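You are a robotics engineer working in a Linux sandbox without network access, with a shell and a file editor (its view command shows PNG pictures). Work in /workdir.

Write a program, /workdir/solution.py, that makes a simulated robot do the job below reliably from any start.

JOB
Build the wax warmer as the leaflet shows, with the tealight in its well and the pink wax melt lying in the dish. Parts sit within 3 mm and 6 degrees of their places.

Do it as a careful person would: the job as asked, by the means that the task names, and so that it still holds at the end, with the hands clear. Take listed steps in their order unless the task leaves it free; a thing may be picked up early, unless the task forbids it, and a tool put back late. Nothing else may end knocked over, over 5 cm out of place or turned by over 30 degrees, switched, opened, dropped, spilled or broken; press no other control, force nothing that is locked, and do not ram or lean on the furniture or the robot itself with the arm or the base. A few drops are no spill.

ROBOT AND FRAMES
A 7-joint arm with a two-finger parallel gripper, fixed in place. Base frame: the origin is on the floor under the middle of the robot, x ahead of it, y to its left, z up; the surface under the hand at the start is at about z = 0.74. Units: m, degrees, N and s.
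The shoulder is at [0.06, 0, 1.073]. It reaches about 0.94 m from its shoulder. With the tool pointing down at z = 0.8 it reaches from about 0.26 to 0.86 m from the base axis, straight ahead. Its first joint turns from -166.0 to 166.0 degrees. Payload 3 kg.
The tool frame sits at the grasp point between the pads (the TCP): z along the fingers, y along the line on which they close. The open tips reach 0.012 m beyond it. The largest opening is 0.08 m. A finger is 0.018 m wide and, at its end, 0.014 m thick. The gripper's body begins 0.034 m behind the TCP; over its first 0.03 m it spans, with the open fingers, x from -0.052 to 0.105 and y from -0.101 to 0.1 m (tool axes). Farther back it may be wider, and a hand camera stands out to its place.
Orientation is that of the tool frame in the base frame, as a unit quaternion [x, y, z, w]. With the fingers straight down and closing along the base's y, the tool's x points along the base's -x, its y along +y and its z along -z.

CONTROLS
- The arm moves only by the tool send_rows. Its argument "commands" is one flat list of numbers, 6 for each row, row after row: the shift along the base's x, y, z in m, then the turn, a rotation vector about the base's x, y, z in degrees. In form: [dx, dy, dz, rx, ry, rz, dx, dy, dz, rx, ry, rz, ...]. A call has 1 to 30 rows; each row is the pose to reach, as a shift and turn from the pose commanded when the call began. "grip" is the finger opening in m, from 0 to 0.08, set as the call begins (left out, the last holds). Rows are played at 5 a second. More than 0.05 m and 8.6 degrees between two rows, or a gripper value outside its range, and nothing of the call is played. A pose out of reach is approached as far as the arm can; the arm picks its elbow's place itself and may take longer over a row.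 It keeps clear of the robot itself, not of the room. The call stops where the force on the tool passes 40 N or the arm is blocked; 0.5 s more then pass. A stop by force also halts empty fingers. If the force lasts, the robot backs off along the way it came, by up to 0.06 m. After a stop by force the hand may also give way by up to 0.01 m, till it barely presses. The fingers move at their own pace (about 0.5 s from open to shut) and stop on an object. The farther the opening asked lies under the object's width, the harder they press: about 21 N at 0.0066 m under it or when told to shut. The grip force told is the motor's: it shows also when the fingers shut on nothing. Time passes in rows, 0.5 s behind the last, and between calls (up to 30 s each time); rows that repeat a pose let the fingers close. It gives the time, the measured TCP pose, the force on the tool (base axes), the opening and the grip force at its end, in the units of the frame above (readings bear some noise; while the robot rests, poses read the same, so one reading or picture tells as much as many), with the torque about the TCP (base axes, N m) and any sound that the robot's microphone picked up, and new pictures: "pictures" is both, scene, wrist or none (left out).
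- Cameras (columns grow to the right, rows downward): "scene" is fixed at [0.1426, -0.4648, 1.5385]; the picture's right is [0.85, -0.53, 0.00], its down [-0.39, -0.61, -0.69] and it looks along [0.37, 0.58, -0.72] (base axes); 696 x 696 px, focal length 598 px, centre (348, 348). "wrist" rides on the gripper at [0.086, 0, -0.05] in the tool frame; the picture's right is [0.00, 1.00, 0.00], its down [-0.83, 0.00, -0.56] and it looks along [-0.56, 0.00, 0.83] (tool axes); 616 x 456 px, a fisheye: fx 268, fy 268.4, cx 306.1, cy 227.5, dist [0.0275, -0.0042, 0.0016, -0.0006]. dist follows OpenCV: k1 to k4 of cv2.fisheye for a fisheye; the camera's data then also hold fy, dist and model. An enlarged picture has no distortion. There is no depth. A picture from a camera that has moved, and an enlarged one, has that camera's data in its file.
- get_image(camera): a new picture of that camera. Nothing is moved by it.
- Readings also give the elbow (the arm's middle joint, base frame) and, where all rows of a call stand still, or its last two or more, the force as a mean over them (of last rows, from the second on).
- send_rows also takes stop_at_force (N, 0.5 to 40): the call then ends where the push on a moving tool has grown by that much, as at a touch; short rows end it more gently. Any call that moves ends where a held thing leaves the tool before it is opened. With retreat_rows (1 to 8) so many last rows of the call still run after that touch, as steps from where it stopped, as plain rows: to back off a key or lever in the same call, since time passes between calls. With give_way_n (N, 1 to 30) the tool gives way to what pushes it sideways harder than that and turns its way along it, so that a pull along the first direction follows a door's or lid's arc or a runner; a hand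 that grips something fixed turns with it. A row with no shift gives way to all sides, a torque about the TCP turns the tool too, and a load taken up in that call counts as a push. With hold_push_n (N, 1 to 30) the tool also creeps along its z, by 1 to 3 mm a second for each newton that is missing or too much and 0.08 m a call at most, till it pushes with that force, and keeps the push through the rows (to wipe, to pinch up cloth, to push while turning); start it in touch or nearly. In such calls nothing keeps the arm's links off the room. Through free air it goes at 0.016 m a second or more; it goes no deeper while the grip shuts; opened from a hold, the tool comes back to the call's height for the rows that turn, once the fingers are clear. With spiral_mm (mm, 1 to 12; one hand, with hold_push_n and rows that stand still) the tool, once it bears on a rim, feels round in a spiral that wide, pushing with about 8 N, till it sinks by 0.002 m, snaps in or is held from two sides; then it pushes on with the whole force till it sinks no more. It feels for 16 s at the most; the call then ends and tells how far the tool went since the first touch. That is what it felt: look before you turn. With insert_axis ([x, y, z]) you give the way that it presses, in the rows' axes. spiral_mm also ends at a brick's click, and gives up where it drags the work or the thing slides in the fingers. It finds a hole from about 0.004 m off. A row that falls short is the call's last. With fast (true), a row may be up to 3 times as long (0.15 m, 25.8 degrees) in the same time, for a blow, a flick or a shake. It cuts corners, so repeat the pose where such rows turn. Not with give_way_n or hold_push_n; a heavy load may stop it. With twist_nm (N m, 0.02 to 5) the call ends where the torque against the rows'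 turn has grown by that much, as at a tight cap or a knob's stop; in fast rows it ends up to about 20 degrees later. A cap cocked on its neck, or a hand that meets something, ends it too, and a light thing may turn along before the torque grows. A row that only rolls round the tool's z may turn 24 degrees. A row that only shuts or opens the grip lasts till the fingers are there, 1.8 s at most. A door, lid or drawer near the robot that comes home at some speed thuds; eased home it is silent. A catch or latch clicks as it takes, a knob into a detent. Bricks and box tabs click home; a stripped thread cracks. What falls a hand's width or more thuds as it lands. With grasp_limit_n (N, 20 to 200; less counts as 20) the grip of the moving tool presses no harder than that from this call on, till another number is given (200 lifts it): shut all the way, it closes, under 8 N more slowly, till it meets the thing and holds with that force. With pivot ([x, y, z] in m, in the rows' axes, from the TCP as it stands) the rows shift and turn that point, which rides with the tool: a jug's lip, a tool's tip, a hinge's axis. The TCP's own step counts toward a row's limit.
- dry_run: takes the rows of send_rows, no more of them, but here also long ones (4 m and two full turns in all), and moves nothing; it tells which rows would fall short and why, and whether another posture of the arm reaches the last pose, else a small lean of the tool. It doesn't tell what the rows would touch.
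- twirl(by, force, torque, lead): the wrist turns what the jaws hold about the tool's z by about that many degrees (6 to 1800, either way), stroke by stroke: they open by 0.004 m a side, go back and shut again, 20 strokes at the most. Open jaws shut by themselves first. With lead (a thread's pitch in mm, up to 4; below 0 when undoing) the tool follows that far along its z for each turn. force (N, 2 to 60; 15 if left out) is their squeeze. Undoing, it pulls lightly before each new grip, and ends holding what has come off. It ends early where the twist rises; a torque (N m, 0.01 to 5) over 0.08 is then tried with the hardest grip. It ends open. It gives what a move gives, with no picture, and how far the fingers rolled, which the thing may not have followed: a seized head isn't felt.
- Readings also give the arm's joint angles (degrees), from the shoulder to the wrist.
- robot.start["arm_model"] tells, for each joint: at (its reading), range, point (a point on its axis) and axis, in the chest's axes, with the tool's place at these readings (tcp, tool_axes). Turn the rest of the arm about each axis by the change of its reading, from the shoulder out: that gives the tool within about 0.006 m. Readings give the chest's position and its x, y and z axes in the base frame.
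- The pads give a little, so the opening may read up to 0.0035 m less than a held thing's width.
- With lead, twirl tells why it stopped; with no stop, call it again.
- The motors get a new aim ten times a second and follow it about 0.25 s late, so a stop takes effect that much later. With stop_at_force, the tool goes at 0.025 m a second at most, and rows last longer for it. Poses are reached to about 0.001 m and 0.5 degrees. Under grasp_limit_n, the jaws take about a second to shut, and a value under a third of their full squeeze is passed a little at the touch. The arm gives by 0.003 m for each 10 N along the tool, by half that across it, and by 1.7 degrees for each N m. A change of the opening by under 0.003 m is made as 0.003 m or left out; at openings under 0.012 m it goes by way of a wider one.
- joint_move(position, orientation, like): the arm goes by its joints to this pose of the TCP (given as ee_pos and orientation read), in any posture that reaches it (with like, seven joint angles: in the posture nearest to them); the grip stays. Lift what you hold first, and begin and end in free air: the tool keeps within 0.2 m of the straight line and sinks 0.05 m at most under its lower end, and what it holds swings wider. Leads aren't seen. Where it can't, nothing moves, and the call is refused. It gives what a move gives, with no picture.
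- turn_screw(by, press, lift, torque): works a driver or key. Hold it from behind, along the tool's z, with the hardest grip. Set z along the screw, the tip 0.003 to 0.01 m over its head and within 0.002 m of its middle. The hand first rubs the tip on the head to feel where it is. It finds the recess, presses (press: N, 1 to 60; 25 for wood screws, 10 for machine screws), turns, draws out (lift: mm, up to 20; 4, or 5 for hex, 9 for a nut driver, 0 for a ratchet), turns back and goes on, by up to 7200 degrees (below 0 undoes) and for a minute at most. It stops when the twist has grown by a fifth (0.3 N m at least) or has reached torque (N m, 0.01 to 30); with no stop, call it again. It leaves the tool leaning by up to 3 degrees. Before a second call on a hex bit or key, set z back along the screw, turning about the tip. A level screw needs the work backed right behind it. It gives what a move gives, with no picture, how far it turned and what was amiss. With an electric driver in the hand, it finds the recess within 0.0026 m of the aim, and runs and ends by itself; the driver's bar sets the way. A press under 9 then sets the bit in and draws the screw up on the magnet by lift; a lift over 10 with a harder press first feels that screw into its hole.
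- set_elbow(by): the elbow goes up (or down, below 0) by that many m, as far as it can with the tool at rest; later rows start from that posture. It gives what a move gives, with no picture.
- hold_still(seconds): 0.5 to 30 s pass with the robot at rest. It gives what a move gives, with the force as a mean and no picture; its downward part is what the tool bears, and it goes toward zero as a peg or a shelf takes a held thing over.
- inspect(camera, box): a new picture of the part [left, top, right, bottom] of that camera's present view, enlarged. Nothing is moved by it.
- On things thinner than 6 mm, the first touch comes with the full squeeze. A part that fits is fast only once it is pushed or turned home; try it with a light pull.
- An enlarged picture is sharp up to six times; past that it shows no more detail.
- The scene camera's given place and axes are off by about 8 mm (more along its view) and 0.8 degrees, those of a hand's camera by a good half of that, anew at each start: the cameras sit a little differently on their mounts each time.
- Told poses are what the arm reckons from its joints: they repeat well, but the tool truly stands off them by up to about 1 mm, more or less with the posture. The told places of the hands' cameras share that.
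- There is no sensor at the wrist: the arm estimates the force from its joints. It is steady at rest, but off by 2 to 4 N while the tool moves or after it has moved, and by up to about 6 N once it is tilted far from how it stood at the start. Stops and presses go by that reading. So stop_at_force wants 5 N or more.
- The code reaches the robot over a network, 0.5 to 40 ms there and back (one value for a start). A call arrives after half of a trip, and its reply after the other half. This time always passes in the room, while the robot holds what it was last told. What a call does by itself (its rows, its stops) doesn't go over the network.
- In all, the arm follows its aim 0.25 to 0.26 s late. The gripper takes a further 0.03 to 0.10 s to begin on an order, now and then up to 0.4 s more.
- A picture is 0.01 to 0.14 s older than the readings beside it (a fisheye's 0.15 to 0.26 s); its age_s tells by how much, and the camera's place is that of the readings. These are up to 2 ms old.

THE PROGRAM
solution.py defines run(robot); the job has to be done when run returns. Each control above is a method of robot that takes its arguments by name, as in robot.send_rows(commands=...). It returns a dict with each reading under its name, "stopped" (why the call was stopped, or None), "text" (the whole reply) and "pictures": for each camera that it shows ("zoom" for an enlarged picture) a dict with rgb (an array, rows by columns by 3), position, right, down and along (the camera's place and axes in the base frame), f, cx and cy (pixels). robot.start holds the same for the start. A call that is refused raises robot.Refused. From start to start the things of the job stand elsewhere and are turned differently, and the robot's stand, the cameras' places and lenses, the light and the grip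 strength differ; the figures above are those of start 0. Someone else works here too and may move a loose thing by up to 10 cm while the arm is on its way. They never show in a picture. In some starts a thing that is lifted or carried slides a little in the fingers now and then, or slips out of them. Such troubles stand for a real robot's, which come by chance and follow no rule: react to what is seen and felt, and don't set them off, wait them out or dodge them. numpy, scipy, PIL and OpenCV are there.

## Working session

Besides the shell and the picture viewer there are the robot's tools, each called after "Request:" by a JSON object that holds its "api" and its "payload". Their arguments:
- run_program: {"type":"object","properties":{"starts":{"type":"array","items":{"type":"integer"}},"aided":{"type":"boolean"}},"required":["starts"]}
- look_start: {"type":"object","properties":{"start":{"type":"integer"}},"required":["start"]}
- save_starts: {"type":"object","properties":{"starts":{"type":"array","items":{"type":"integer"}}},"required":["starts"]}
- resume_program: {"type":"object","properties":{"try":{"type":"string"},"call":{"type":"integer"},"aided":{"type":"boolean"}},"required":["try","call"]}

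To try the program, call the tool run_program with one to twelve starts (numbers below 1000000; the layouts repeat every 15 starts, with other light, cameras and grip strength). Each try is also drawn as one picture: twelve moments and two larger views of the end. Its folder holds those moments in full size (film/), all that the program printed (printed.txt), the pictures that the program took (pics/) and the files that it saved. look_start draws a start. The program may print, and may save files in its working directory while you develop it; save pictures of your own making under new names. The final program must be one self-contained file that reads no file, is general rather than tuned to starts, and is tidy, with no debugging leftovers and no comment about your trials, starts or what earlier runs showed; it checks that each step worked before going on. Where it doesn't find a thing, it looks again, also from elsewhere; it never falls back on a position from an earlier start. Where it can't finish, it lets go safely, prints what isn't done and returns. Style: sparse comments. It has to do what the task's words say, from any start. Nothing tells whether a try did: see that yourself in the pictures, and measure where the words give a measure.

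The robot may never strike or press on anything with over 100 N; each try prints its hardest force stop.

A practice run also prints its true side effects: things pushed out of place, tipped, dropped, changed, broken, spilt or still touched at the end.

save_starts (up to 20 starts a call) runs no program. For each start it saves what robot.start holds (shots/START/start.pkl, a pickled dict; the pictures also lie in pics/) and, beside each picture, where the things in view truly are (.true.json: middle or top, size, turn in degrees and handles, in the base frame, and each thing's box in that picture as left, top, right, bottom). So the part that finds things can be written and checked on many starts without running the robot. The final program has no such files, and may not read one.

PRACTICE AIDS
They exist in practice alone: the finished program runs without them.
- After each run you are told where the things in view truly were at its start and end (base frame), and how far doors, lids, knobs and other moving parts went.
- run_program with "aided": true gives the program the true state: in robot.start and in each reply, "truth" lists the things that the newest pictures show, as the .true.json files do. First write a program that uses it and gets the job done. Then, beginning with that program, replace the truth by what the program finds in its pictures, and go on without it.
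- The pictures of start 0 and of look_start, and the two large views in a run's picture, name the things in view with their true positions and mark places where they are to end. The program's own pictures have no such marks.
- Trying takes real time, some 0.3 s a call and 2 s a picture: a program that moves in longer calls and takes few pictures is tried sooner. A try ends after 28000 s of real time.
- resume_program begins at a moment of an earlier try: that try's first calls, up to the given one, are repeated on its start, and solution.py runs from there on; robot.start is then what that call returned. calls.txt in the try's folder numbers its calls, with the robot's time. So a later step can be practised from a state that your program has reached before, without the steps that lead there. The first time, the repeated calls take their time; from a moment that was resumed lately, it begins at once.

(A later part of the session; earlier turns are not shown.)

```bash
cd /workdir && wc -l src/*.py && cat src/f_job.py
```

```text
  182 src/a_geometry.py
  314 src/b_view.py
  326 src/c_search.py
  293 src/d_arm.py
   70 src/e_eyes.py
  407 src/f_job.py
  446 src/g_build.py
 2038 total


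ORDER = ['tealight', 'post1', 'post2', 'post3', 'ring', 'dish', 'melt']

# Its edges and their tolerance, the openings to take it and to let it go, the grip force, its widths when held,
# what carries it, and how deep it goes in.
Part = namedtuple('Part', 'edges tolerance opening release squeeze widths support depth')
PARTS = {
    'tealight': Part(tealight_edges, 0.0005, 0.06, 0.048, 20, (0.032, 0.041), 'foot', WELL_DEPTH),
    'post': Part(post_edges, 0.0007, 0.027, 0.027, 40, (0.008, 0.015), 'foot', HOLE_DEPTH),
    'ring': Part(ring_edges, 0.0005, 0.044, 0.038, 40, (0.02, 0.031), 'foot', POST_H - POST_SHOULDER),
    'dish': Part(dish_edges, 0.0005, 0.024, 0.016, 30, (0.002, 0.012), 'ring', DISH_SEAT),
    'melt': Part(melt_edges, 0.0015, 0.056, 0.037, 20, (0.027, 0.037), 'dish', DISH_H - DISH_FLOOR),
}
TIPPED = {'tealight': tipped_edges('tealight', 'shade'), 'melt': tipped_edges('melt', 'pink edge'),
          'dish': tipped_edges('dish', 'teal edge')}
LEVEL = np.array([0.01, 0.01, 0.0002, 0.1, 0.1, 6.0])
HOVER = 0.08


def tipped(name, T):
    return name in TIPPED and lean_of(T) > 55


def edges_of(name, T):
    return TIPPED[name] if tipped(name, T) else PARTS[kind(name)].edges


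def settled(name, T):
    """A measured pose, made exact where the part is plainly lying flat."""
    lean = 90 * round(lean_of(T) / 90)
    if abs(lean_of(T) - lean) > (15 if name == 'melt' else 8 if tipped(name, T) else 4):
        return T
    yaw = azimuth(T[:3, 2]) if lean else yaw_of(T)
    T = upright(middle_of(name, T), yaw) @ turn('y', lean) @ shift(z=-half_height(name))
    lowest = bottom_of(name, T)
    for level, within in ((TABLE, 0.004), (TABLE + REST_H, 0.004 * (name == 'ring')), (TABLE + FOOT_H, 0.002)):
        if abs(lowest - level) < within:
            return shift(z=level - lowest) @ T
    return T


class Mover:
    """Takes the hand about among the things."""

    def __init__(self, robot):
        self.arm = Arm(robot)
        self.world = World()

    def cost(self, tools, opening, touching=(), rise=0.0):
        cost = self.arm.strain(tools) + self.arm.strain(shift(z=rise) @ tools) / 2
        usable = np.isfinite(cost)
        if usable.any():
            room = self.world.room(tools[usable], opening, touching, load=False)
            cost[usable] += np.where(room > 0.001, 5 * (1 - ramp(room, 0.002, 0.03)) ** 2, np.inf)
        return cost

    def travel(self, goal):
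        """Goes up, over and down, drawing back towards the robot where the way is tight."""
        arm, start = self.arm, self.arm.aim
        hang = max(self.world.hang(T, arm.opening) for T in (start, goal))
        floor = max(self.world.tallest(start, goal) + 0.02 + hang, min(start[2, 3], goal[2, 3]))
        ends = self.world.room(np.array([at_height(T, max(floor, T[2, 3])) for T in (start, goal)]), arm.opening)
        wanted = min(0.018, ends.min() - 0.002)

        def drawn_back(T, by):
            out = (place_of(T) - arm.shoulder) * [1, 1, 0]
            return pose(-unit(out) * np.clip(norm(out) - 0.34, 0, by)) @ T
        best = -np.inf, None
        for up, first, last in sorted(itertools.product((0, 0.05, 0.12), (0, 0.06, 0.15), (0, 0.06, 0.15)), key=sum):
            a, b = (at_height(T, max(floor + up, T[2, 3])) for T in (start, goal))
            stops = [start, a, drawn_back(a, first), drawn_back(b, last), b, goal]
            legs = [arm.line(*pair) for pair in zip(stops, stops[1:])]
            path = np.concatenate(legs)
            room = self.world.room(np.concatenate(legs[1:4]), arm.opening).min()
            room -= 0.002 * np.sum(np.isinf(arm.strain(path)))
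            best = max(best, (room, path), key=lambda option: option[0])
            if room >= wanted:
                break
        if best[0] < min(wanted, 0.0):
            raise Trouble('there is no clear way')
        if not arm.follow(best[1], 0.15 if self.world.held else 0.22):
            raise Blocked(arm.reading['stopped'])

    def look_at(self, point, distance=0.11, roll=None):
        """Holds the hand over a point, with its last joint near the given angle or near where it is."""
        arm = self.arm
        tilts = np.repeat([0, -12, 12, -25, 25], 24)
        tools = np.concatenate([pose(point) @ spun(np.arange(0, 360, 15)) @ tilted(t) @ shift(z=-distance)
                                for t in tilts[::24]])
        rolls = arm.posture(tools)[3]
        cost = self.cost(tools, arm.opening) + abs(tilts) / 20
        cost += abs(rolls - arm.roll) / 90 if roll is None else abs(rolls - roll) / 10
        if np.isinf(cost.min()):
            raise Trouble('there is no place to look from')
        self.travel(tools[cost.argmin()])


class Finder(Mover):
    """Keeps track of where the things are."""

    def __init__(self, robot):
        super().__init__(robot)
        self.eyes = Eyes(robot, self.arm)
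        self.done = []
        self.holes = {}
        self.grip, self.shifted = None, False
        scene = View(robot.start['pictures']['scene'])
        self.middle = scene.eye + scene.T[:3, 2] * (TABLE - scene.eye[2]) / scene.T[2, 2]

    def survey(self, radius=0.45):
        """Views of the table from three places and from the fixed camera."""
        world, arm = self.world, self.arm
        scene = self.eyes.scene()
        if world.leaflet is None:
            score, leaflet = find_leaflet(scene)
            world.leaflet = leaflet if score > 0.5 else None
        angles = azimuth(self.middle) + np.array([-28, 0, 28])
        views = []
        for angle in angles if azimuth(place_of(arm.aim)) < angles[1] else angles[::-1]:
            self.travel(upright(heading(angle) * radius + UP * 1.03, angle) @ DOWN)
            views.append(self.eyes.wide())
        self.eyes.table_colour = views[1].table_colour
        return views + [scene]

    def without_lookalikes(self, view, name):
        world = self.world
        bodies = [] if world.leaflet is None else leaflet_face(world.leaflet)
        if kind(name) == 'post':
            bodies += [body_of(n, T) for n, T in world.poses.items() if kind(n) == 'post' and n != name]
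        if name == 'lump':
            bodies += [body_of(n, T) for n, T in world.poses.items() if n != 'tealight']
        if world.held:
            bodies.append(body_of(world.held[0], self.arm.tool @ world.held[1]))
        return view.without(bodies, 0.003 + 0.008 * view.pixel_size(self.middle) / 0.002)

    def sightings(self, views, name):
        """Places where the views show a thing, those that most of them agree on first."""
        z = TABLE + (REST_H if name == 'ring' else 0)
        found = [(score, T, view) for view in views
                 for score, T in search(self.without_lookalikes(view, name), name, self.middle, 0.62, z)
                 if 0.25 < norm(T[:2, 3]) < 1.0]
        places = []
        while found:
            votes = [sum(s for s, other, _ in found if gap(T, other) < 0.04) for _, T, _ in found]
            agreed = [f for f, vote in zip(found, votes) if vote > max(votes) - 1e-6]
            places.append(min(agreed, key=lambda f: norm(place_of(f[1]) - f[2].eye))[1])
            found = [f for f in found if gap(f[1], places[-1]) > 0.04]
        return places

    def take_stock(self, views, names):
        score, leaflet = max(map(find_leaflet, views[:-1]), key=lambda s: s[0])
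        if score > 0.6:
            self.world.leaflet = leaflet
        for name in names:
            for T in self.sightings(views, name)[:1]:
                self.note(name, T)

    def note(self, name, T):
        """Takes down a thing's pose, keeping count of which hole or slot is which."""
        world = self.world
        period = {'holder': 180, 'foot': 120, 'ring': 120}.get(name)
        if period and name in world.poses:
            T = T @ turn('z', period * round(wrap(yaw_of(world.poses[name]) - yaw_of(T)) / period))
        new = name not in world.poses
        if name in self.done and gap(T, world.poses[name]) > 0.005:
            world.put('foot', pose((place_of(T) - place_of(world.poses[name])) * [1, 1, 0]) @ world.poses['foot'])
        world.put(name, T)
        if name == 'holder' and new:
            for i, slot in enumerate(slot_places()):
                world.attach(f'post{i + 1}', T @ pose(slot), 'holder')

    def note_rest(self, view):
        poses = self.world.poses
        rest = find_rest(view, poses['ring'])
        if rest is not None and ('rest' not in poses or gap(rest, poses['rest']) > 0.008
                                 or abs(wrap(yaw_of(rest) - yaw_of(poses['rest']), 180)) > 8):
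            poses['rest'] = rest

    def unblocked(self, view, name):
        """The view without the load and the taller things, which may hide part of this one."""
        world = self.world
        T = world.poses[name]
        hidden = [body_of(n, P) for n, P in world.poses.items()
                  if n != name and top_of(n, P) > middle_of(name, T)[2] + 0.004
                  and not (name == 'foot' and n in self.holes) and not (name == 'melt' and n == 'dish')
                  and not (name == 'tealight' and n == 'foot')]
        if world.held:
            hidden.append(body_of(world.held[0], self.arm.tool @ world.held[1]))
        return view.without(hidden, 0.002)

    def fit(self, name, view, guess, reach=0.005):
        if name == 'foot':
            return Fit(view, lambda eye: foot_edges(eye, not self.done, self.holes.values()), guess, LEVEL, reach)
        if name == 'holder':
            return Fit(view, holder_edges, guess, LEVEL, reach, tolerance=0.001)
        part, frame = PARTS[kind(name)], pose(middle_of(name, guess))
        if name == 'ring':
            spread = LEVEL + [0, 0, 0.003, 1, 1, -5.99]
            rough = Fit(view, lambda eye: ring_edges(eye, holes=False), guess, spread, reach, frame)
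            if name in self.done:
                return rough
            turned = find_ring_holes(view, rough.T, np.arange(-60, 60, 1.0))
            return Fit(view, ring_edges, turned, spread + [0, 0, 0, 0, 0, 6], 0.002)
        spread = LEVEL + [0, 0, 0.001 * (name == 'dish'), 0, 0, 0]
        return Fit(view, edges_of(name, guess), guess, spread, reach, frame, part.tolerance)

    def measure(self, name):
        """Measures a thing from where the hand is, also if it has been moved; tells whether it was found."""
        last = self.world.poses[name]
        needed = {'holder': 0.82, 'tealight': 0.66, 'melt': 0.7}.get(name, 0.6)

        def close_look(guess):
            view = self.unblocked(self.eyes.close_up(body_of(name, guess), 0.011), name)
            fit = best_fit(lambda T: self.fit(name, view, T), guess)
            if fit.good(needed):
                self.note(name, fit.T)
                if name == 'ring' and abs(fit.T[2, 3] - TABLE - REST_H) < 0.004:
                    self.note_rest(view)
            return fit.good(needed)
        if close_look(last):
            return True
        if lean_of(last) > 5 or kind(name) == 'post':
            return False
        wide = self.unblocked(self.eyes.wide(), name)
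        for _, guess in search(wide, name, place_of(last), 0.14, last[2, 3]):
            if name == 'foot':
                guess = find_foot_holes(wide, guess, bool(self.holes))[1]
            if close_look(self.fit(name, wide, guess, 0.008).T):
                return True
        return False

    def examine(self, name, guess):
        """Looks for a part near the guess, however it lies, then measures it closely; tells whether it was found."""
        views = self.two_views(name, guess, self.eyes.wide)
        if kind(name) == 'post' and self.find_in_socket(name, views):
            return True
        middles = self.meeting_points(views, name, middle_of(name, guess), bottom_of(name, guess))
        share, T = max([self.best_pose(name, views, [guess])] + [self.best_pose(name, views, [], p) for p in middles],
                       key=lambda found: found[0])
        if share < 0.45:
            return False
        views = self.two_views(name, T, lambda: self.eyes.close_up(body_of(name, T), 0.015))
        share, T = self.best_pose(name, views, [T], middle_of(name, T))
        if share < 0.58:
            return False
        other = end_for_end(name, T)
        if name == 'tealight' and wick_shows(views, other) > wick_shows(views, T) or name == 'melt' and lean_of(T) > 91:
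            T = other
        self.world.forget(name)
        self.note(name, T)
        return True

    def two_views(self, name, T, look):
        views = []
        for first in (True, False):
            roll = self.arm.roll
            self.look_at(middle_of(name, T), 0.14, None if first else roll - 110 * np.sign(roll - np.mean(self.arm.roll_range)))
            views.append(self.without_lookalikes(look(), name))
        return views

    def best_pose(self, name, views, guesses, middle=None):
        """The pose that suits the views best, from these guesses and from all ways to lie about a middle."""
        if middle is not None:
            guesses = guesses + (post_directions(views, middle) if kind(name) == 'post' else ways_to_lie(name, middle))
        fits = [joint_fit(views, (lambda eye: ring_edges(eye, holes=False)) if name == 'ring' else edges_of(name, T),
                          T, half_height(name), PARTS[kind(name)].tolerance) for T in guesses]
        share, T = max(fits, key=lambda fit: fit[0])
        T = settled(name, T)
        x, y, z = apply(inv(self.world.poses['foot']), middle_of(name, T))
        sunk = bottom_of(name, T) < TABLE - 0.004 or np.hypot(x, y) < FOOT_R - 0.005 and z < FOOT_H - 0.003
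        return 0.0 if sunk else share, T

    def meeting_points(self, views, name, centre, height):
        """Where both views show something that may be the part, on the table or up to this height."""
        names = [name] + ['lump'] * (name == 'tealight')
        levels = np.arange(max(height, TABLE), TABLE - 0.02, -0.03)
        seen = [[middle_of(name, T) for z, sought in itertools.product(levels, names)
                 for _, T in search(view, sought, centre, 0.12, z, 0.35 if name == 'ring' else 0.8)] for view in views]
        points = []
        for p, miss in sorted((crossing(views, pair) for pair in itertools.product(*seen)), key=lambda c: c[1]):
            if miss < 0.012 and -0.015 < p[2] - TABLE < 0.15 and all(norm(p - other) > 0.006 for other in points):
                points.append(p)
        return points[:5]

    def find_in_socket(self, name, views):
        """Whether the views show a post in a slot of the holder or a hole of the foot that was empty."""
        world = self.world
        taken = [place_of(T) for n, T in world.poses.items() if kind(n) == 'post' and n != name]
        sockets = [('foot', p, HOLE_DEPTH) for p in hole_places(FOOT_H - HOLE_DEPTH)]
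        sockets += [('holder', p, HOLDER_DEPTH) for p in slot_places() if 'holder' in world.poses]
        for parent, place, depth in sockets:
            T = world.poses[parent] @ pose(place)
            mouth = apply(T, [UP * depth])
            if all(norm(p - place_of(T)) > 0.01 for p in taken) and min(standing_posts(v, mouth) for v in views) > 0.5:
                world.attach(name, T, parent)
                return True
        return False

    def find(self, name):
        """Goes and measures a thing, looking again from elsewhere if need be."""
        world = self.world
        places = [world.poses[name]] if name in world.poses else []
        for radius in (0.45, 0.53, 0.38, None):
            for T in places:
                if name in ('foot', 'holder') or name in self.done:
                    before = world.poses.get(name, T)
                    self.note(name, at_height(T, before[2, 3]))
                    self.look_at(np.r_[T[:2, 3], top_of(name, before)], 0.13)
                    if self.measure(name):
                        return
                    self.note(name, before)
                elif self.examine(name, T):
                    return
            if radius:
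                views = self.survey(radius)
                places = self.sightings(views, name)[:3]
                if name == 'tealight':
                    places += self.sightings(views, 'lump')[:2]
                if kind(name) in PARTS and name not in self.done:
                    places.append(world.fallen(name, place_of(world.poses['foot'])))
        raise Trouble(f'the {kind(name)} was not found')

    def calibrate(self):
        """Measures the foot from all sides, which shows how the hand camera really sits."""
        spread = [0.01, 0.01, 0.005, 0.5, 0.5, 6]
        for radius in (0.45, 0.53, 0.38):
            views, fits = self.survey(radius), []
            self.take_stock(views, ['foot', 'holder'])
            if 'foot' not in self.world.poses:
                continue
            for roll in (70, -10, -90, -170):
                self.look_at(place_of(self.world.poses['foot']) + UP * FOOT_H, 0.11, roll)
                wide = self.unblocked(self.eyes.wide(), 'foot')
                last = fits[-1].T if fits else self.world.poses['foot']
                places = [last] + [T for _, T in search(wide, 'foot', place_of(last), 0.14, last[2, 3])]
                fit = max((Fit(wide, foot_edges, find_foot_holes(wide, T)[1], spread, 0.006) for T in places),
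                          key=lambda f: f.count)
                view = self.unblocked(self.eyes.close_up(body_of('foot', fit.T)), 'foot')
                fit = Fit(view, foot_edges, fit.T, spread)
                if fit.good(0.6, 60):
                    fits = [f for f in fits if gap(f.T, fit.T) < 0.02] + [fit]
                    self.note('foot', upright(np.r_[fit.T[:2, 3], TABLE], yaw_of(fit.T)))
            if len(fits) >= 3:
                far = [Fit(view, foot_edges, fits[-1].T, spread, 0.008) for view in views[:-1]]
                foot, slack = self.eyes.calibrate([f for f in far if f.good(0.6, 60)] + fits)
                self.note('foot', foot)
                if slack < 0.002:
                    for view in views[:-1]:
                        self.eyes.correct(view)
                    return views
        raise Trouble('the foot could not be measured')

    def measure_load(self):
        """Measures how the load lies in the fingers; it may have slid down or swung about the pads."""
        name, view, tool = self.world.held[0], self.eyes.wide(), self.arm.tool
        part, frame, known = PARTS[kind(name)], pad_frame(tool), tool @ self.grip
        loose = name in ('ring', 'dish')
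        spread = [0.002, 0.001, 0.003, 3, 5, 2] if loose else [0.0005, 0.0003, 0.003, 1, 3 if kind(name) == 'post' else 1, 1]
        model = (lambda eye: tealight_edges(eye, wall=False)) if name == 'tealight' else part.edges
        if kind(name) == 'post':
            model = shaft_edges

        def fit(T):
            return Fit(view, model, T, spread, 0.003, frame, part.tolerance)
        best = fit(known)
        if best.evenness < (0.7 if loose else 0.8):
            slides, swings = np.arange(-0.004, 0.0241, 0.002 if loose else 0.001), np.arange(-40, 41, 4 if loose else 2)
            moves = [(slides, np.arange(-24, 25, 4), swings)] if loose else [(slides, [0], [0])]
            if kind(name) == 'post':
                moves += [([0], [0], swings), (slides, [0], swings)]
            for move in moves:
                others = scan(view, model, known, frame, [[0], [0], *move, [0]])
                other = max(map(fit, others), key=lambda f: f.evenness)
                if other.evenness > best.evenness + 0.1 and other.good(0.6):
                    best, self.grip, self.shifted = other, inv(tool) @ other.T, True
        if best.good(0.5):
            slight = gap(best.T, tool @ self.grip) < 0.002 and turn_size(best.T, tool @ self.grip) < 3.5
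            self.world.held = name, self.grip if slight and not loose else inv(tool) @ best.T
        return best.good(0.5)

    def note_touch(self, height):
        """Corrects the held post's pose: its end touches at this height, on the line along which it was seen."""
        name, grip = self.world.held
        tool, eye = self.arm.tool, place_of(self.eyes.camera)
        T = tool @ grip
        end = eye + (place_of(T) - eye) * (height - eye[2]) / (T[2, 3] - eye[2])
        pinched = apply(T, UP * apply(inv(T), place_of(pad_frame(tool)))[2])
        self.grip, self.shifted = inv(tool) @ pose(end) @ pointing(unit(pinched - end)), False
        self.world.held = name, self.grip

    def measure_post_end(self, seat):
        """Looks closely at the end of the held post and the hole below it, and corrects both."""
        world, tool = self.world, self.arm.tool
        name, grip = world.held
        T, hole = tool @ grip, seat @ shift(z=HOLE_DEPTH)
        height = (tool @ self.grip)[2, 3]
        if abs(T[2, 3] - height) < 0.002:
            T = at_height(T, height)
        view = self.eyes.close_up(np.vstack([apply(P, circle(POST_R, 0)) for P in (T, hole, T @ shift(z=0.02))]))
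        end = Fit(view, shaft_edges, T, [0.0003, 0.0003, 1e-6, 1, 3, 0.01], 0.003, pad_frame(tool), 0.0003)
        mouth = Fit(view.without([body_of(name, end.T)], 0.0005), lambda eye: [rim(HOLE_R, 0, 'dim', 96)], hole,
                    [0.001, 0.001, 1e-6, 0.01, 0.01, 0.01], 0.002, tolerance=0.0003)
        if end.good(0.8):
            world.held = name, inv(tool) @ end.T
        if mouth.good(0.8, 40):
            world.put('foot', pose(place_of(mouth.T) - place_of(hole)) @ world.poses['foot'])
```

```bash
cd /workdir && cat src/g_build.py
```

```text
def grip_pose(name, tilt, side=1, deep=True):
    """The tool's pose in the frame of the part that it holds."""
    if name == 'ring':
        return shift(0, side * (RING_R + RING_BORE) / 2, tip_depth(tilt) + (-0.007 if deep else 0.0012)) @ tilted(tilt)
    if name == 'dish':
        return shift(0, side * 0.0393, DISH_H - 0.001) @ turn('x', -side * DISH_FLARE) @ tilted(tilt)
    tips = {'tealight': WELL_DEPTH + 0.002, 'post': 0.05, 'melt': 0.009}[kind(name)]
    return shift(z=tips + tip_depth(tilt)) @ tilted(tilt)


def askew(grip):
    """Whether a part is held too far across the fingers to be set in."""
    return lean_of(DOWN @ grip) > 43


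class Builder(Finder):
    """Takes the parts one by one and sets them in."""

    def __init__(self, robot):
        super().__init__(robot)
        self.refused = robot.Refused
        self.table_places = np.array([np.r_[self.middle[:2], TABLE]])
        self.failed = []
        self.lost = set()

    def seats(self, name):
        """The free places for a part, by the number of their hole; the one to fill first comes first."""
        support = self.world.poses[PARTS[kind(name)].support]
        if kind(name) == 'post':
            places = apply(support, hole_places(FOOT_H - HOLE_DEPTH))
            free = sorted(set(range(3)) - set(self.holes.values()), key=lambda i: -norm(places[i, :2]))
            return {i: upright(places[i]) for i in free}
        height = {'tealight': FOOT_H - WELL_DEPTH, 'ring': FOOT_H - HOLE_DEPTH + POST_SHOULDER,
                  'dish': RING_H - DISH_SEAT, 'melt': DISH_FLOOR}[name]
        middle = place_of(support)
        if name == 'melt':
            middle = middle + np.clip(place_of(self.world.poses['ring']) - middle, -0.0015, 0.0015) * [0.5, 0.5, 0]
        return {None: upright(middle + UP * height, yaw_of(support))}

    def seat(self, name):
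        return next(iter(self.seats(name).values()))

    def spins(self, T, grip):
        """Tool poses that hold a round part at T, the first one facing as the tool now does."""
        now = azimuth(self.arm.aim[:3, 1]) - azimuth((T @ inv(grip))[:3, 1])
        return T @ spun(now + np.arange(0, 360, 10.0)) @ inv(grip)

    def shunned(self, tools):
        """A handicap for poses like those in which something has already gone wrong."""
        return sum(1.5 * ((turn_size(tools, T) < 25) & (norm(place_of(tools) - place_of(T), axis=1) < 0.03))
                   for T in self.failed)

    def free_places(self, name):
        """The roomiest places on the part of the table where things were seen to stand."""
        room = np.minimum(self.world.clearance(self.table_places, name), 0.13)
        room -= 0.1 * abs(norm(self.table_places[:, :2], axis=1) - 0.58)
        return self.table_places[np.argsort(-room)[:6]]

    def standings(self, name, grip):
        """Tool poses that put a part on a free place, as nearly upright as can be, and their costs."""
        holds = self.spins(np.eye(4), grip)[::2]
        if askew(grip):
            level = min(range(-70, 30), key=lambda t: abs((tilted(t) @ grip)[2, 2]))
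            for tilt in (-70, -60, -55, -50, -40, 15, 25) if name in TIPPED else [level]:
                T = pose(-middle_of(name, tilted(tilt) @ grip)) @ tilted(tilt)
                holds = np.concatenate([holds, spun(np.arange(0, 360, 30)) @ shift(z=-bottom_of(name, T @ grip)) @ T])
        if name == 'ring':
            holds = np.array([at_height(T, max(T[2, 3], FINGER_TIP + 0.003)) for T in holds])
        places = self.free_places(name)
        tools = np.concatenate([pose(p) @ holds for p in places])
        handicap = np.arange(len(places))[:, None] * 0.1 + [lean_of(T @ grip) / 2 for T in holds]
        cost = self.cost(tools, PARTS[kind(name)].release, [name, 'table'], HOVER)
        return tools, cost + self.shunned(tools) + handicap.ravel()

    def placings(self, name, grip):
        """Tool poses that set a part in, and their costs."""
        if askew(grip):
            return self.standings(name, grip)
        part, seat = PARTS[kind(name)], self.seat(name)
        tools = seat @ spun([0, 120, 240]) @ inv(grip) if name == 'ring' else self.spins(seat, grip)
        touching = ['foot'] if kind(name) in ('tealight', 'post') else self.done
        return tools, self.cost(tools, part.release, touching + [name], part.depth + 0.04) + self.shunned(tools)

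    def grips(self, name):
        """Ways to take a part as it lies: a handicap, and tool poses that all hold it alike."""
        T = self.world.poses[name]
        if kind(name) == 'post' and lean_of(T) > 30:
            alongs, tilts = (0.06, 0.07, 0.05, 0.042, 0.025, 0.008), (20, 10, 0, -25, -38, -45)
            for along, tilt, way in itertools.product(alongs, tilts, (180, 0)):
                at = apply(T, UP * along) + UP * (tip_depth(tilt) - POST_R + 0.0017)
                handicap = abs(along - 0.06) * 40 + abs(tilt - 20) / 60
                yield handicap, np.array([upright(at, azimuth(T[:3, 2]) + way) @ tilted(tilt)])
            return
        if tipped(name, T):
            middle = middle_of(name, T)
            yaws = np.arange(0, 360, 10) if lean_of(T) > 165 else [azimuth(T[:3, 2])]
            for tips, tilt, way in itertools.product((0.002, 0.008), (27, 22, 15, 0, -20, -38), (180, 0)):
                above = max(0.002, bottom_of(name, T) + tips + tip_depth(tilt) - middle[2])
                reach = tilted(tilt) @ shift(z=-above / np.cos(np.radians(tilt)))
                yield tips * 500, pose(middle) @ spun(np.add(yaws, way)) @ reach
            return
        sides = (1, -1) if name in ('ring', 'dish') else (1,)
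        for deep, tilt, side in itertools.product((True, False)[:1 + (name == 'ring')], (0, 10, -10, 19, -20, -30, -38), sides):
            picks = self.spins(T, inv(grip_pose(name, tilt, side, deep)))
            if name == 'ring' and deep:
                picks = picks[~self.over_rails(picks)]
            if len(picks):
                yield abs(tilt) / 12 + 3 * (not deep), picks

    def over_rails(self, tools):
        """Whether fingers that reach below the ring would meet its rest."""
        poses = self.world.poses
        if 'rest' not in poses:
            return np.full(len(tools), abs(poses['ring'][2, 3] - TABLE - REST_H) < 0.004)
        reach = PARTS['ring'].opening / 2 + 0.016
        fingers = np.vstack([box((-0.011, 0.011), (side * 0.012, side * reach), (0.004, 0.012), 0.004) for side in (-1, 1)])
        tools = inv(poses['rest']) @ tools
        p = fingers @ tools[:, :3, :3].swapaxes(1, 2) + tools[:, None, :3, 3]
        return np.any((abs(p[..., 0]) < REST_L / 2 + 0.003) & (abs(abs(p[..., 1]) - RAIL_OFFSET) < RAIL_W / 2 + 0.003)
                      & (p[..., 2] < REST_H + 0.001), axis=1)

    def plan(self, name):
        """The best pose to take a part in, with a view to setting it in afterwards."""
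        arm, T, part = self.arm, self.world.poses[name], PARTS[kind(name)]
        touching = [name, 'table', self.world.parents.get(name)] + ['rest'] * (name == 'ring')
        tips = np.vstack(finger_blocks(part.opening))
        best = np.inf, None
        for handicap, picks in self.grips(name):
            if handicap >= best[0]:
                continue
            cost = handicap + self.cost(picks, part.opening, touching, HOVER) + self.shunned(picks)
            cost += np.minimum(turn_size(picks, arm.aim) / 20, 0.4)
            cost[(picks[:, 2, :3] @ tips.T).min(1) + picks[:, 2, 3] < TABLE] = np.inf
            places = None
            for i in np.argsort(cost):
                if cost[i] >= best[0]:
                    break
                if places is None or name == 'ring':
                    places, costs = self.placings(name, inv(picks[i]) @ T)
                total = cost[i] + np.min(costs + abs(arm.posture(places)[3] - arm.posture(picks[i])[3]) / 150)
                best = min(best, (total, picks[i]), key=lambda option: option[0])
        if best[1] is None:
            raise Hemmed(f'the {kind(name)} cannot be reached')
        return best[1]

    def approach(self, name):
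        """Brings the open fingers just over a part, looking on the way whether it is still there."""
        arm, world, part = self.arm, self.world, PARTS[kind(name)]
        unclear = None
        for _ in range(8):
            thing = 'holder' if world.parents.get(name) == 'holder' else name
            self.travel(shift(z=HOVER) @ self.plan(name))
            if not self.measure(thing) and (unclear is None or gap(unclear, world.poses[name]) > 0.002):
                self.find(thing)
                unclear = world.poses[name]
                continue
            pick, T = self.plan(name), world.poses[name]
            if gap(shift(z=HOVER) @ pick, arm.aim) > 0.02 or turn_size(pick, arm.aim) > 5:
                continue
            above = top_of(name, T) + 0.008 + world.hang(pick, part.opening)
            arm.move(at_height(pick, above))
            seen = self.measure(thing)
            if gap(world.poses[name], T) < 0.004 and (seen or unclear is not None and gap(unclear, T) < 0.002):
                pick = pose((middle_of(name, world.poses[name]) - middle_of(name, T)) * [1, 1, 0]) @ pick
                arm.move(at_height(pick, above))
                return pick
            unclear = None if seen else T
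        raise Trouble(f'the {kind(name)} would not stay in one place')

    def pick(self, name):
        arm, world, part = self.arm, self.world, PARTS[kind(name)]
        arm.open(part.opening)
        pick = self.approach(name)
        if arm.feel(pick) > 0.002:
            raise Missed(f'the fingers met something on the way to the {kind(name)}', pick)
        arm.shut(part.squeeze)
        if not part.widths[0] < arm.opening < part.widths[1]:
            raise Missed(f'the fingers did not close on the {kind(name)}', pick)
        self.grip, self.shifted = inv(pick) @ world.poses[name], False
        world.held = name, self.grip
        world.forget(name)
        arm.least_width = part.widths[0] * 0.7
        arm.rise(0.025, 0.04)

    def best_placing(self, name, loyalty):
        tools, cost = self.placings(name, self.world.held[1])
        if np.isinf(cost.min()):
            raise Trouble(f'the place for the {kind(name)} cannot be reached')
        turning = abs(self.arm.posture(tools)[3] - self.arm.roll) / 150
        return tools[np.argmin(cost + turning + np.minimum(turn_size(tools, self.arm.aim) / 20, 1) * loyalty)]

    def line_up(self, name):
        """Brings the load just over its place, measuring both on the way; gives the pose to lower it to."""
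        arm, part = self.arm, PARTS[kind(name)]
        high, low = shift(z=part.depth + 0.03), shift(z=part.depth + 0.008)
        goal, trusted = self.best_placing(name, 0), False
        for _ in range(6):
            if askew(self.world.held[1]):
                break
            if kind(name) == 'post' and self.shifted:
                self.touch_down()
                goal = self.best_placing(name, 0)
            self.travel(high @ goal)
            if not self.measure(part.support) and not trusted:
                self.find(part.support)
                trusted = True
            if not self.measure_load():
                raise Missed(f'it is not clear how the {kind(name)} lies in the fingers', goal)
            goal = self.best_placing(name, 2)
            if gap(high @ goal, arm.aim) > 0.02 or turn_size(goal, arm.aim) > 8 or kind(name) == 'post' and self.shifted:
                continue
            arm.move(high @ goal, 0.05)
            if arm.feel(low @ goal) > 0.003:
                continue
            arm.rest()
            self.measure(part.support)
            self.measure_load()
            if kind(name) == 'post':
                self.measure_post_end(self.seat(name))
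            goal = self.best_placing(name, 100)
            if gap(low @ goal, arm.aim) < 0.004 and not (kind(name) == 'post' and self.shifted):
                return goal
        raise Missed(f'the {kind(name)} could not be lined up', goal)

    def lower(self, name, goal):
        """Sets the load in. It creeps through the mouth of its place, since at speed the arm strays sideways."""
        arm, part = self.arm, PARTS[kind(name)]

        def short():
            return arm.tool[2, 3] - goal[2, 3]
        arm.move(shift(z=part.depth + 0.004) @ goal, 0.05)
        if part.support == 'foot':
            arm.feel(shift(z=part.depth - 0.005) @ goal, speed=0.003)
        if short() < part.depth - 0.002 or part.support != 'foot':
            arm.feel(shift(z=0.001 if name == 'melt' else -0.003) @ goal, speed=0.012)
        if short() > min(0.004, part.depth / 2):
            if kind(name) == 'post':
                arm.feel(shift(z=-0.003) @ goal, 12, 0.006)
            elif part.support == 'foot':
                arm.rest(3, hold_push_n=8, spiral_mm=3, insert_axis=[0, 0, -1])
        if short() > min(0.006, part.depth * 0.7):
            if kind(name) == 'post' and abs(short() - part.depth) < 0.003:
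                self.note_touch(TABLE + FOOT_H)
            raise Missed(f'the {kind(name)} did not go in', goal)
        if name == 'ring' and self.measure_load() and lean_of(arm.tool @ self.world.held[1]) > 3:
            raise Missed('the ring hangs on a pin', goal)

    def let_go(self):
        arm, world = self.arm, self.world
        name, grip = world.held
        T = arm.tool @ grip
        arm.open(PARTS[kind(name)].release)
        world.held = None
        world.put(name, T)
        arm.move(at_height(arm.aim, top_of(name, T) + 0.045), 0.08)

    def touch_down(self):
        """Lowers the load onto a free place of the table. One camera cannot tell a post's slide from a swing; this can."""
        arm, world = self.arm, self.world
        name = world.held[0]

        def place(near=None):
            tools, cost = self.standings(name, world.held[1])
            if np.isinf(cost.min()):
                raise Trouble(f'there is no place to put the {kind(name)} down')
            if near is not None:
                cost += turn_size(tools, near) / 5 + norm(place_of(tools) - place_of(near), axis=1) * 100
            return tools[cost.argmin()]
        goal = place()
        for _ in range(3):
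            self.travel(shift(z=0.04) @ goal)
            standing = kind(name) == 'post' and lean_of(goal @ world.held[1]) < 10
            if standing and self.measure_load():
                goal = place(goal)
                self.travel(shift(z=0.03) @ goal)
            arm.feel(shift(z=0.025 if self.shifted else 0.005) @ goal)
            touched = arm.feel(shift(z=-0.025 if self.shifted else -0.006) @ goal, speed=0.008) > 0.001
            if standing and touched:
                self.note_touch(TABLE)
            if not standing or lean_of(arm.tool @ world.held[1]) < 3.5:
                return
            goal = place(goal)

    def put_down(self):
        self.touch_down()
        self.lost.add(self.world.held[0])
        self.let_go()

    def push_clear(self, name):
        """Pushes a part with the shut fingers towards a free place."""
        arm, world, T = self.arm, self.world, self.world.poses[name]
        middle, body, free = middle_of(name, T), body_of(name, T), self.free_places(name)
        lying = kind(name) == 'post' and lean_of(T) > 30
        ways = heading(azimuth(T[:3, 2]) + np.arange(0, 360, 90 if lying else 45))
        holds = np.concatenate([shift(z=tip_depth(t)) @ spun(np.arange(0, 360, 20)) @ tilted(t) for t in (0, -25)])
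        best = np.inf, None, None
        for way, aside, length in itertools.product(ways, (0, -0.008, 0.008, -0.032, 0.032), (0.018, 0.04, 0.07)):
            if abs(aside) > ((body - middle) @ np.cross(UP, way)).max() + 0.003:
                continue
            swept = body + np.linspace(0.3, 1, 4)[:, None, None] * way * length
            if world.clearance(swept, name).min() < min(world.clearance(body, name).min(), 0.002) - 0.002:
                continue
            start = middle + way * (((body - middle) @ way).min() - 0.02) + np.cross(UP, way) * aside
            tools = pose([*start[:2], max(bottom_of(name, T), TABLE) + 0.003]) @ holds
            stroke = way * (length + 0.008)
            cost = np.max([self.cost(pose(stroke * t) @ tools, 0, [name, 'table'], HOVER) for t in (0, 0.5, 1)], 0)
            cost += self.shunned(tools) + 100 * norm((free - middle - way * length)[:, :2], axis=1).min() + 50 * abs(aside)
            best = min(best, (cost.min(), tools[cost.argmin()], stroke), key=lambda option: option[0])
        _, tool, stroke = best
        if tool is None or bottom_of(name, T) > TABLE + 0.03:
            raise Trouble(f'the {kind(name)} cannot be pushed clear')
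        self.failed.append(tool)
        arm.shut()
        self.travel(shift(z=HOVER) @ tool)
        if arm.feel(tool) < 0.002:
            arm.feel(pose(stroke) @ tool)
            world.put(name, pose(place_of(arm.aim) - place_of(tool) - unit(stroke) * 0.008) @ T)
            arm.move(pose(-unit(stroke) * 0.004) @ arm.aim)

    def slide_melt(self):
        """Draws the melt to the middle of the dish with the shut fingertips resting on it."""
        arm, world = self.arm, self.world
        T = world.poses['melt']
        way = (place_of(self.seat('melt')) - place_of(T)) * [1, 1, 0]
        tools = pose(place_of(T) + UP * (MELT_H + FINGER_TIP)) @ spun(np.arange(0, 360, 15)) @ DOWN
        tool = tools[np.argmin(self.cost(tools, 0, self.done + ['melt'], HOVER) + turn_size(tools, arm.aim) / 150)]
        arm.shut()
        self.travel(shift(z=0.03) @ tool)
        arm.feel(shift(z=0.003) @ tool)
        arm.feel(shift(z=-0.004) @ tool, 5, 0.003)
        arm.follow(arm.line(arm.aim, pose(way) @ arm.aim), 0.005, hold_push_n=5)
        arm.rise(0.04, 0.05)
        world.put('melt', pose(way) @ T)
        arm.open(PARTS['melt'].release)

    def sits_right(self, name):
        """Whether a part is known to be in one of its places; if so it counts as set in."""
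        T = self.world.poses[name]
        for hole, seat in self.seats(name).items():
            off = middle_of(name, T) - middle_of(name, seat)
            if norm(off[:2]) < 0.0024 and -0.004 < off[2] < 0.0025 and lean_of(T) < (2.5 if name == 'ring' else 4):
                self.world.attach(name, seat, 'foot')
                self.done.append(name)
                if hole is not None:
                    self.holes[name] = hole
                return True
        return False

    def confirm(self, name):
        """Looks whether a part that was let go is in its place, from two more sides if in doubt."""
        part = PARTS[kind(name)]
        self.measure(part.support)
        seat = self.seat(name)
        view = self.eyes.close_up(body_of(name, seat))
        model = {'post': lambda eye: post_edges(eye, HOLE_DEPTH), 'tealight': lambda eye: tealight_edges(eye, wall=False),
                 'ring': lambda eye: ring_edges(eye, holes=False)}.get(kind(name), part.edges)
        free = [0.003, 0.003, 0.003, 3, 3, 0.01]
        spread = {'post': [0.0005, 0.0005, 0.004, 1, 1, 0.01], 'ring': free, 'dish': free}.get(kind(name), LEVEL)
        fit = Fit(view, model, seat, spread, 0.004, tolerance=part.tolerance)
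        if fit.good(0.6) and fit.evenness > 0.6 and (name != 'tealight' or wick_shows([view], fit.T) > 0):
            self.world.put(name, fit.T)
            if self.sits_right(name):
                return
        self.find(name)
        self.measure(part.support)
        if not self.sits_right(name):
            raise Trouble(f'the {kind(name)} does not sit right')

    def install(self, name):
        world = self.world
        if not world.held:
            if name in self.lost or name not in world.poses:
                self.find(name)
                self.lost.discard(name)
            if self.sits_right(name):
                return
            if name == 'melt' and lean_of(world.poses[name]) < 30 and gap(world.poses[name], self.seat(name)) < 0.022:
                self.slide_melt()
            else:
                self.pick(name)
        if world.held:
            if askew(world.held[1]):
                return self.put_down()
            self.lower(name, self.line_up(name))
            self.let_go()
        if name == 'melt':
            self.confirm(self.done.pop())
        self.confirm(name)

    def recover(self, name, trouble):
        """Gets the hand clear after a step went wrong, and marks what has to be looked for again."""
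        arm, world = self.arm, self.world
        if isinstance(trouble, Missed):
            self.failed.append(trouble.tool)
        if isinstance(trouble, Dropped):
            world.put(name, world.fallen(name, middle_of(name, arm.tool @ world.held[1])))
            world.held = None
        if not world.held:
            self.lost.add(name)
            if isinstance(trouble, Hemmed):
                self.push_clear(name)
            else:
                arm.open(max(arm.opening + 0.004, PARTS[kind(name)].release))
        arm.rise(0.04, 0.05)

    def build(self):
        self.take_stock(self.calibrate(), ['holder', 'tealight', 'ring', 'dish', 'melt'])
        places = [np.r_[T[:2, 3], TABLE] for name, T in self.world.poses.items() if kind(name) != 'post']
        self.table_places = np.array([(a + b + c) / 3 for a, b, c in itertools.combinations_with_replacement(places, 3)])
        tries = dict.fromkeys(ORDER, 0)
        while len(self.done) < len(ORDER):
            name = ORDER[len(self.done)]
            tries[name] += 1
            try:
                if self.world.held and tries[name] % 4 == 0:
                    self.put_down()
                self.install(name)
            except (Trouble, self.refused) as trouble:
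                if tries[name] >= 12:
                    raise
                with suppress(Trouble, self.refused):
                    self.recover(name, trouble)

    def withdraw(self):
        """Sets down what is still held and takes the hand clear."""
        arm = self.arm
        with suppress(Trouble, self.refused):
            if self.world.held and arm.least_width:
                arm.rise(0.04, 0.05)
                self.put_down()
        with suppress(Trouble, self.refused):
            if arm.least_width:
                arm.feel(at_height(arm.aim, TABLE))
                self.let_go()
            arm.rise(0.08)


def run(robot):
    builder = Builder(robot)
    try:
        builder.build()
    except Exception as trouble:
        print(f'Stopped: {trouble}. Not set in: {", ".join(ORDER[len(builder.done):])}.')
    builder.withdraw()
```

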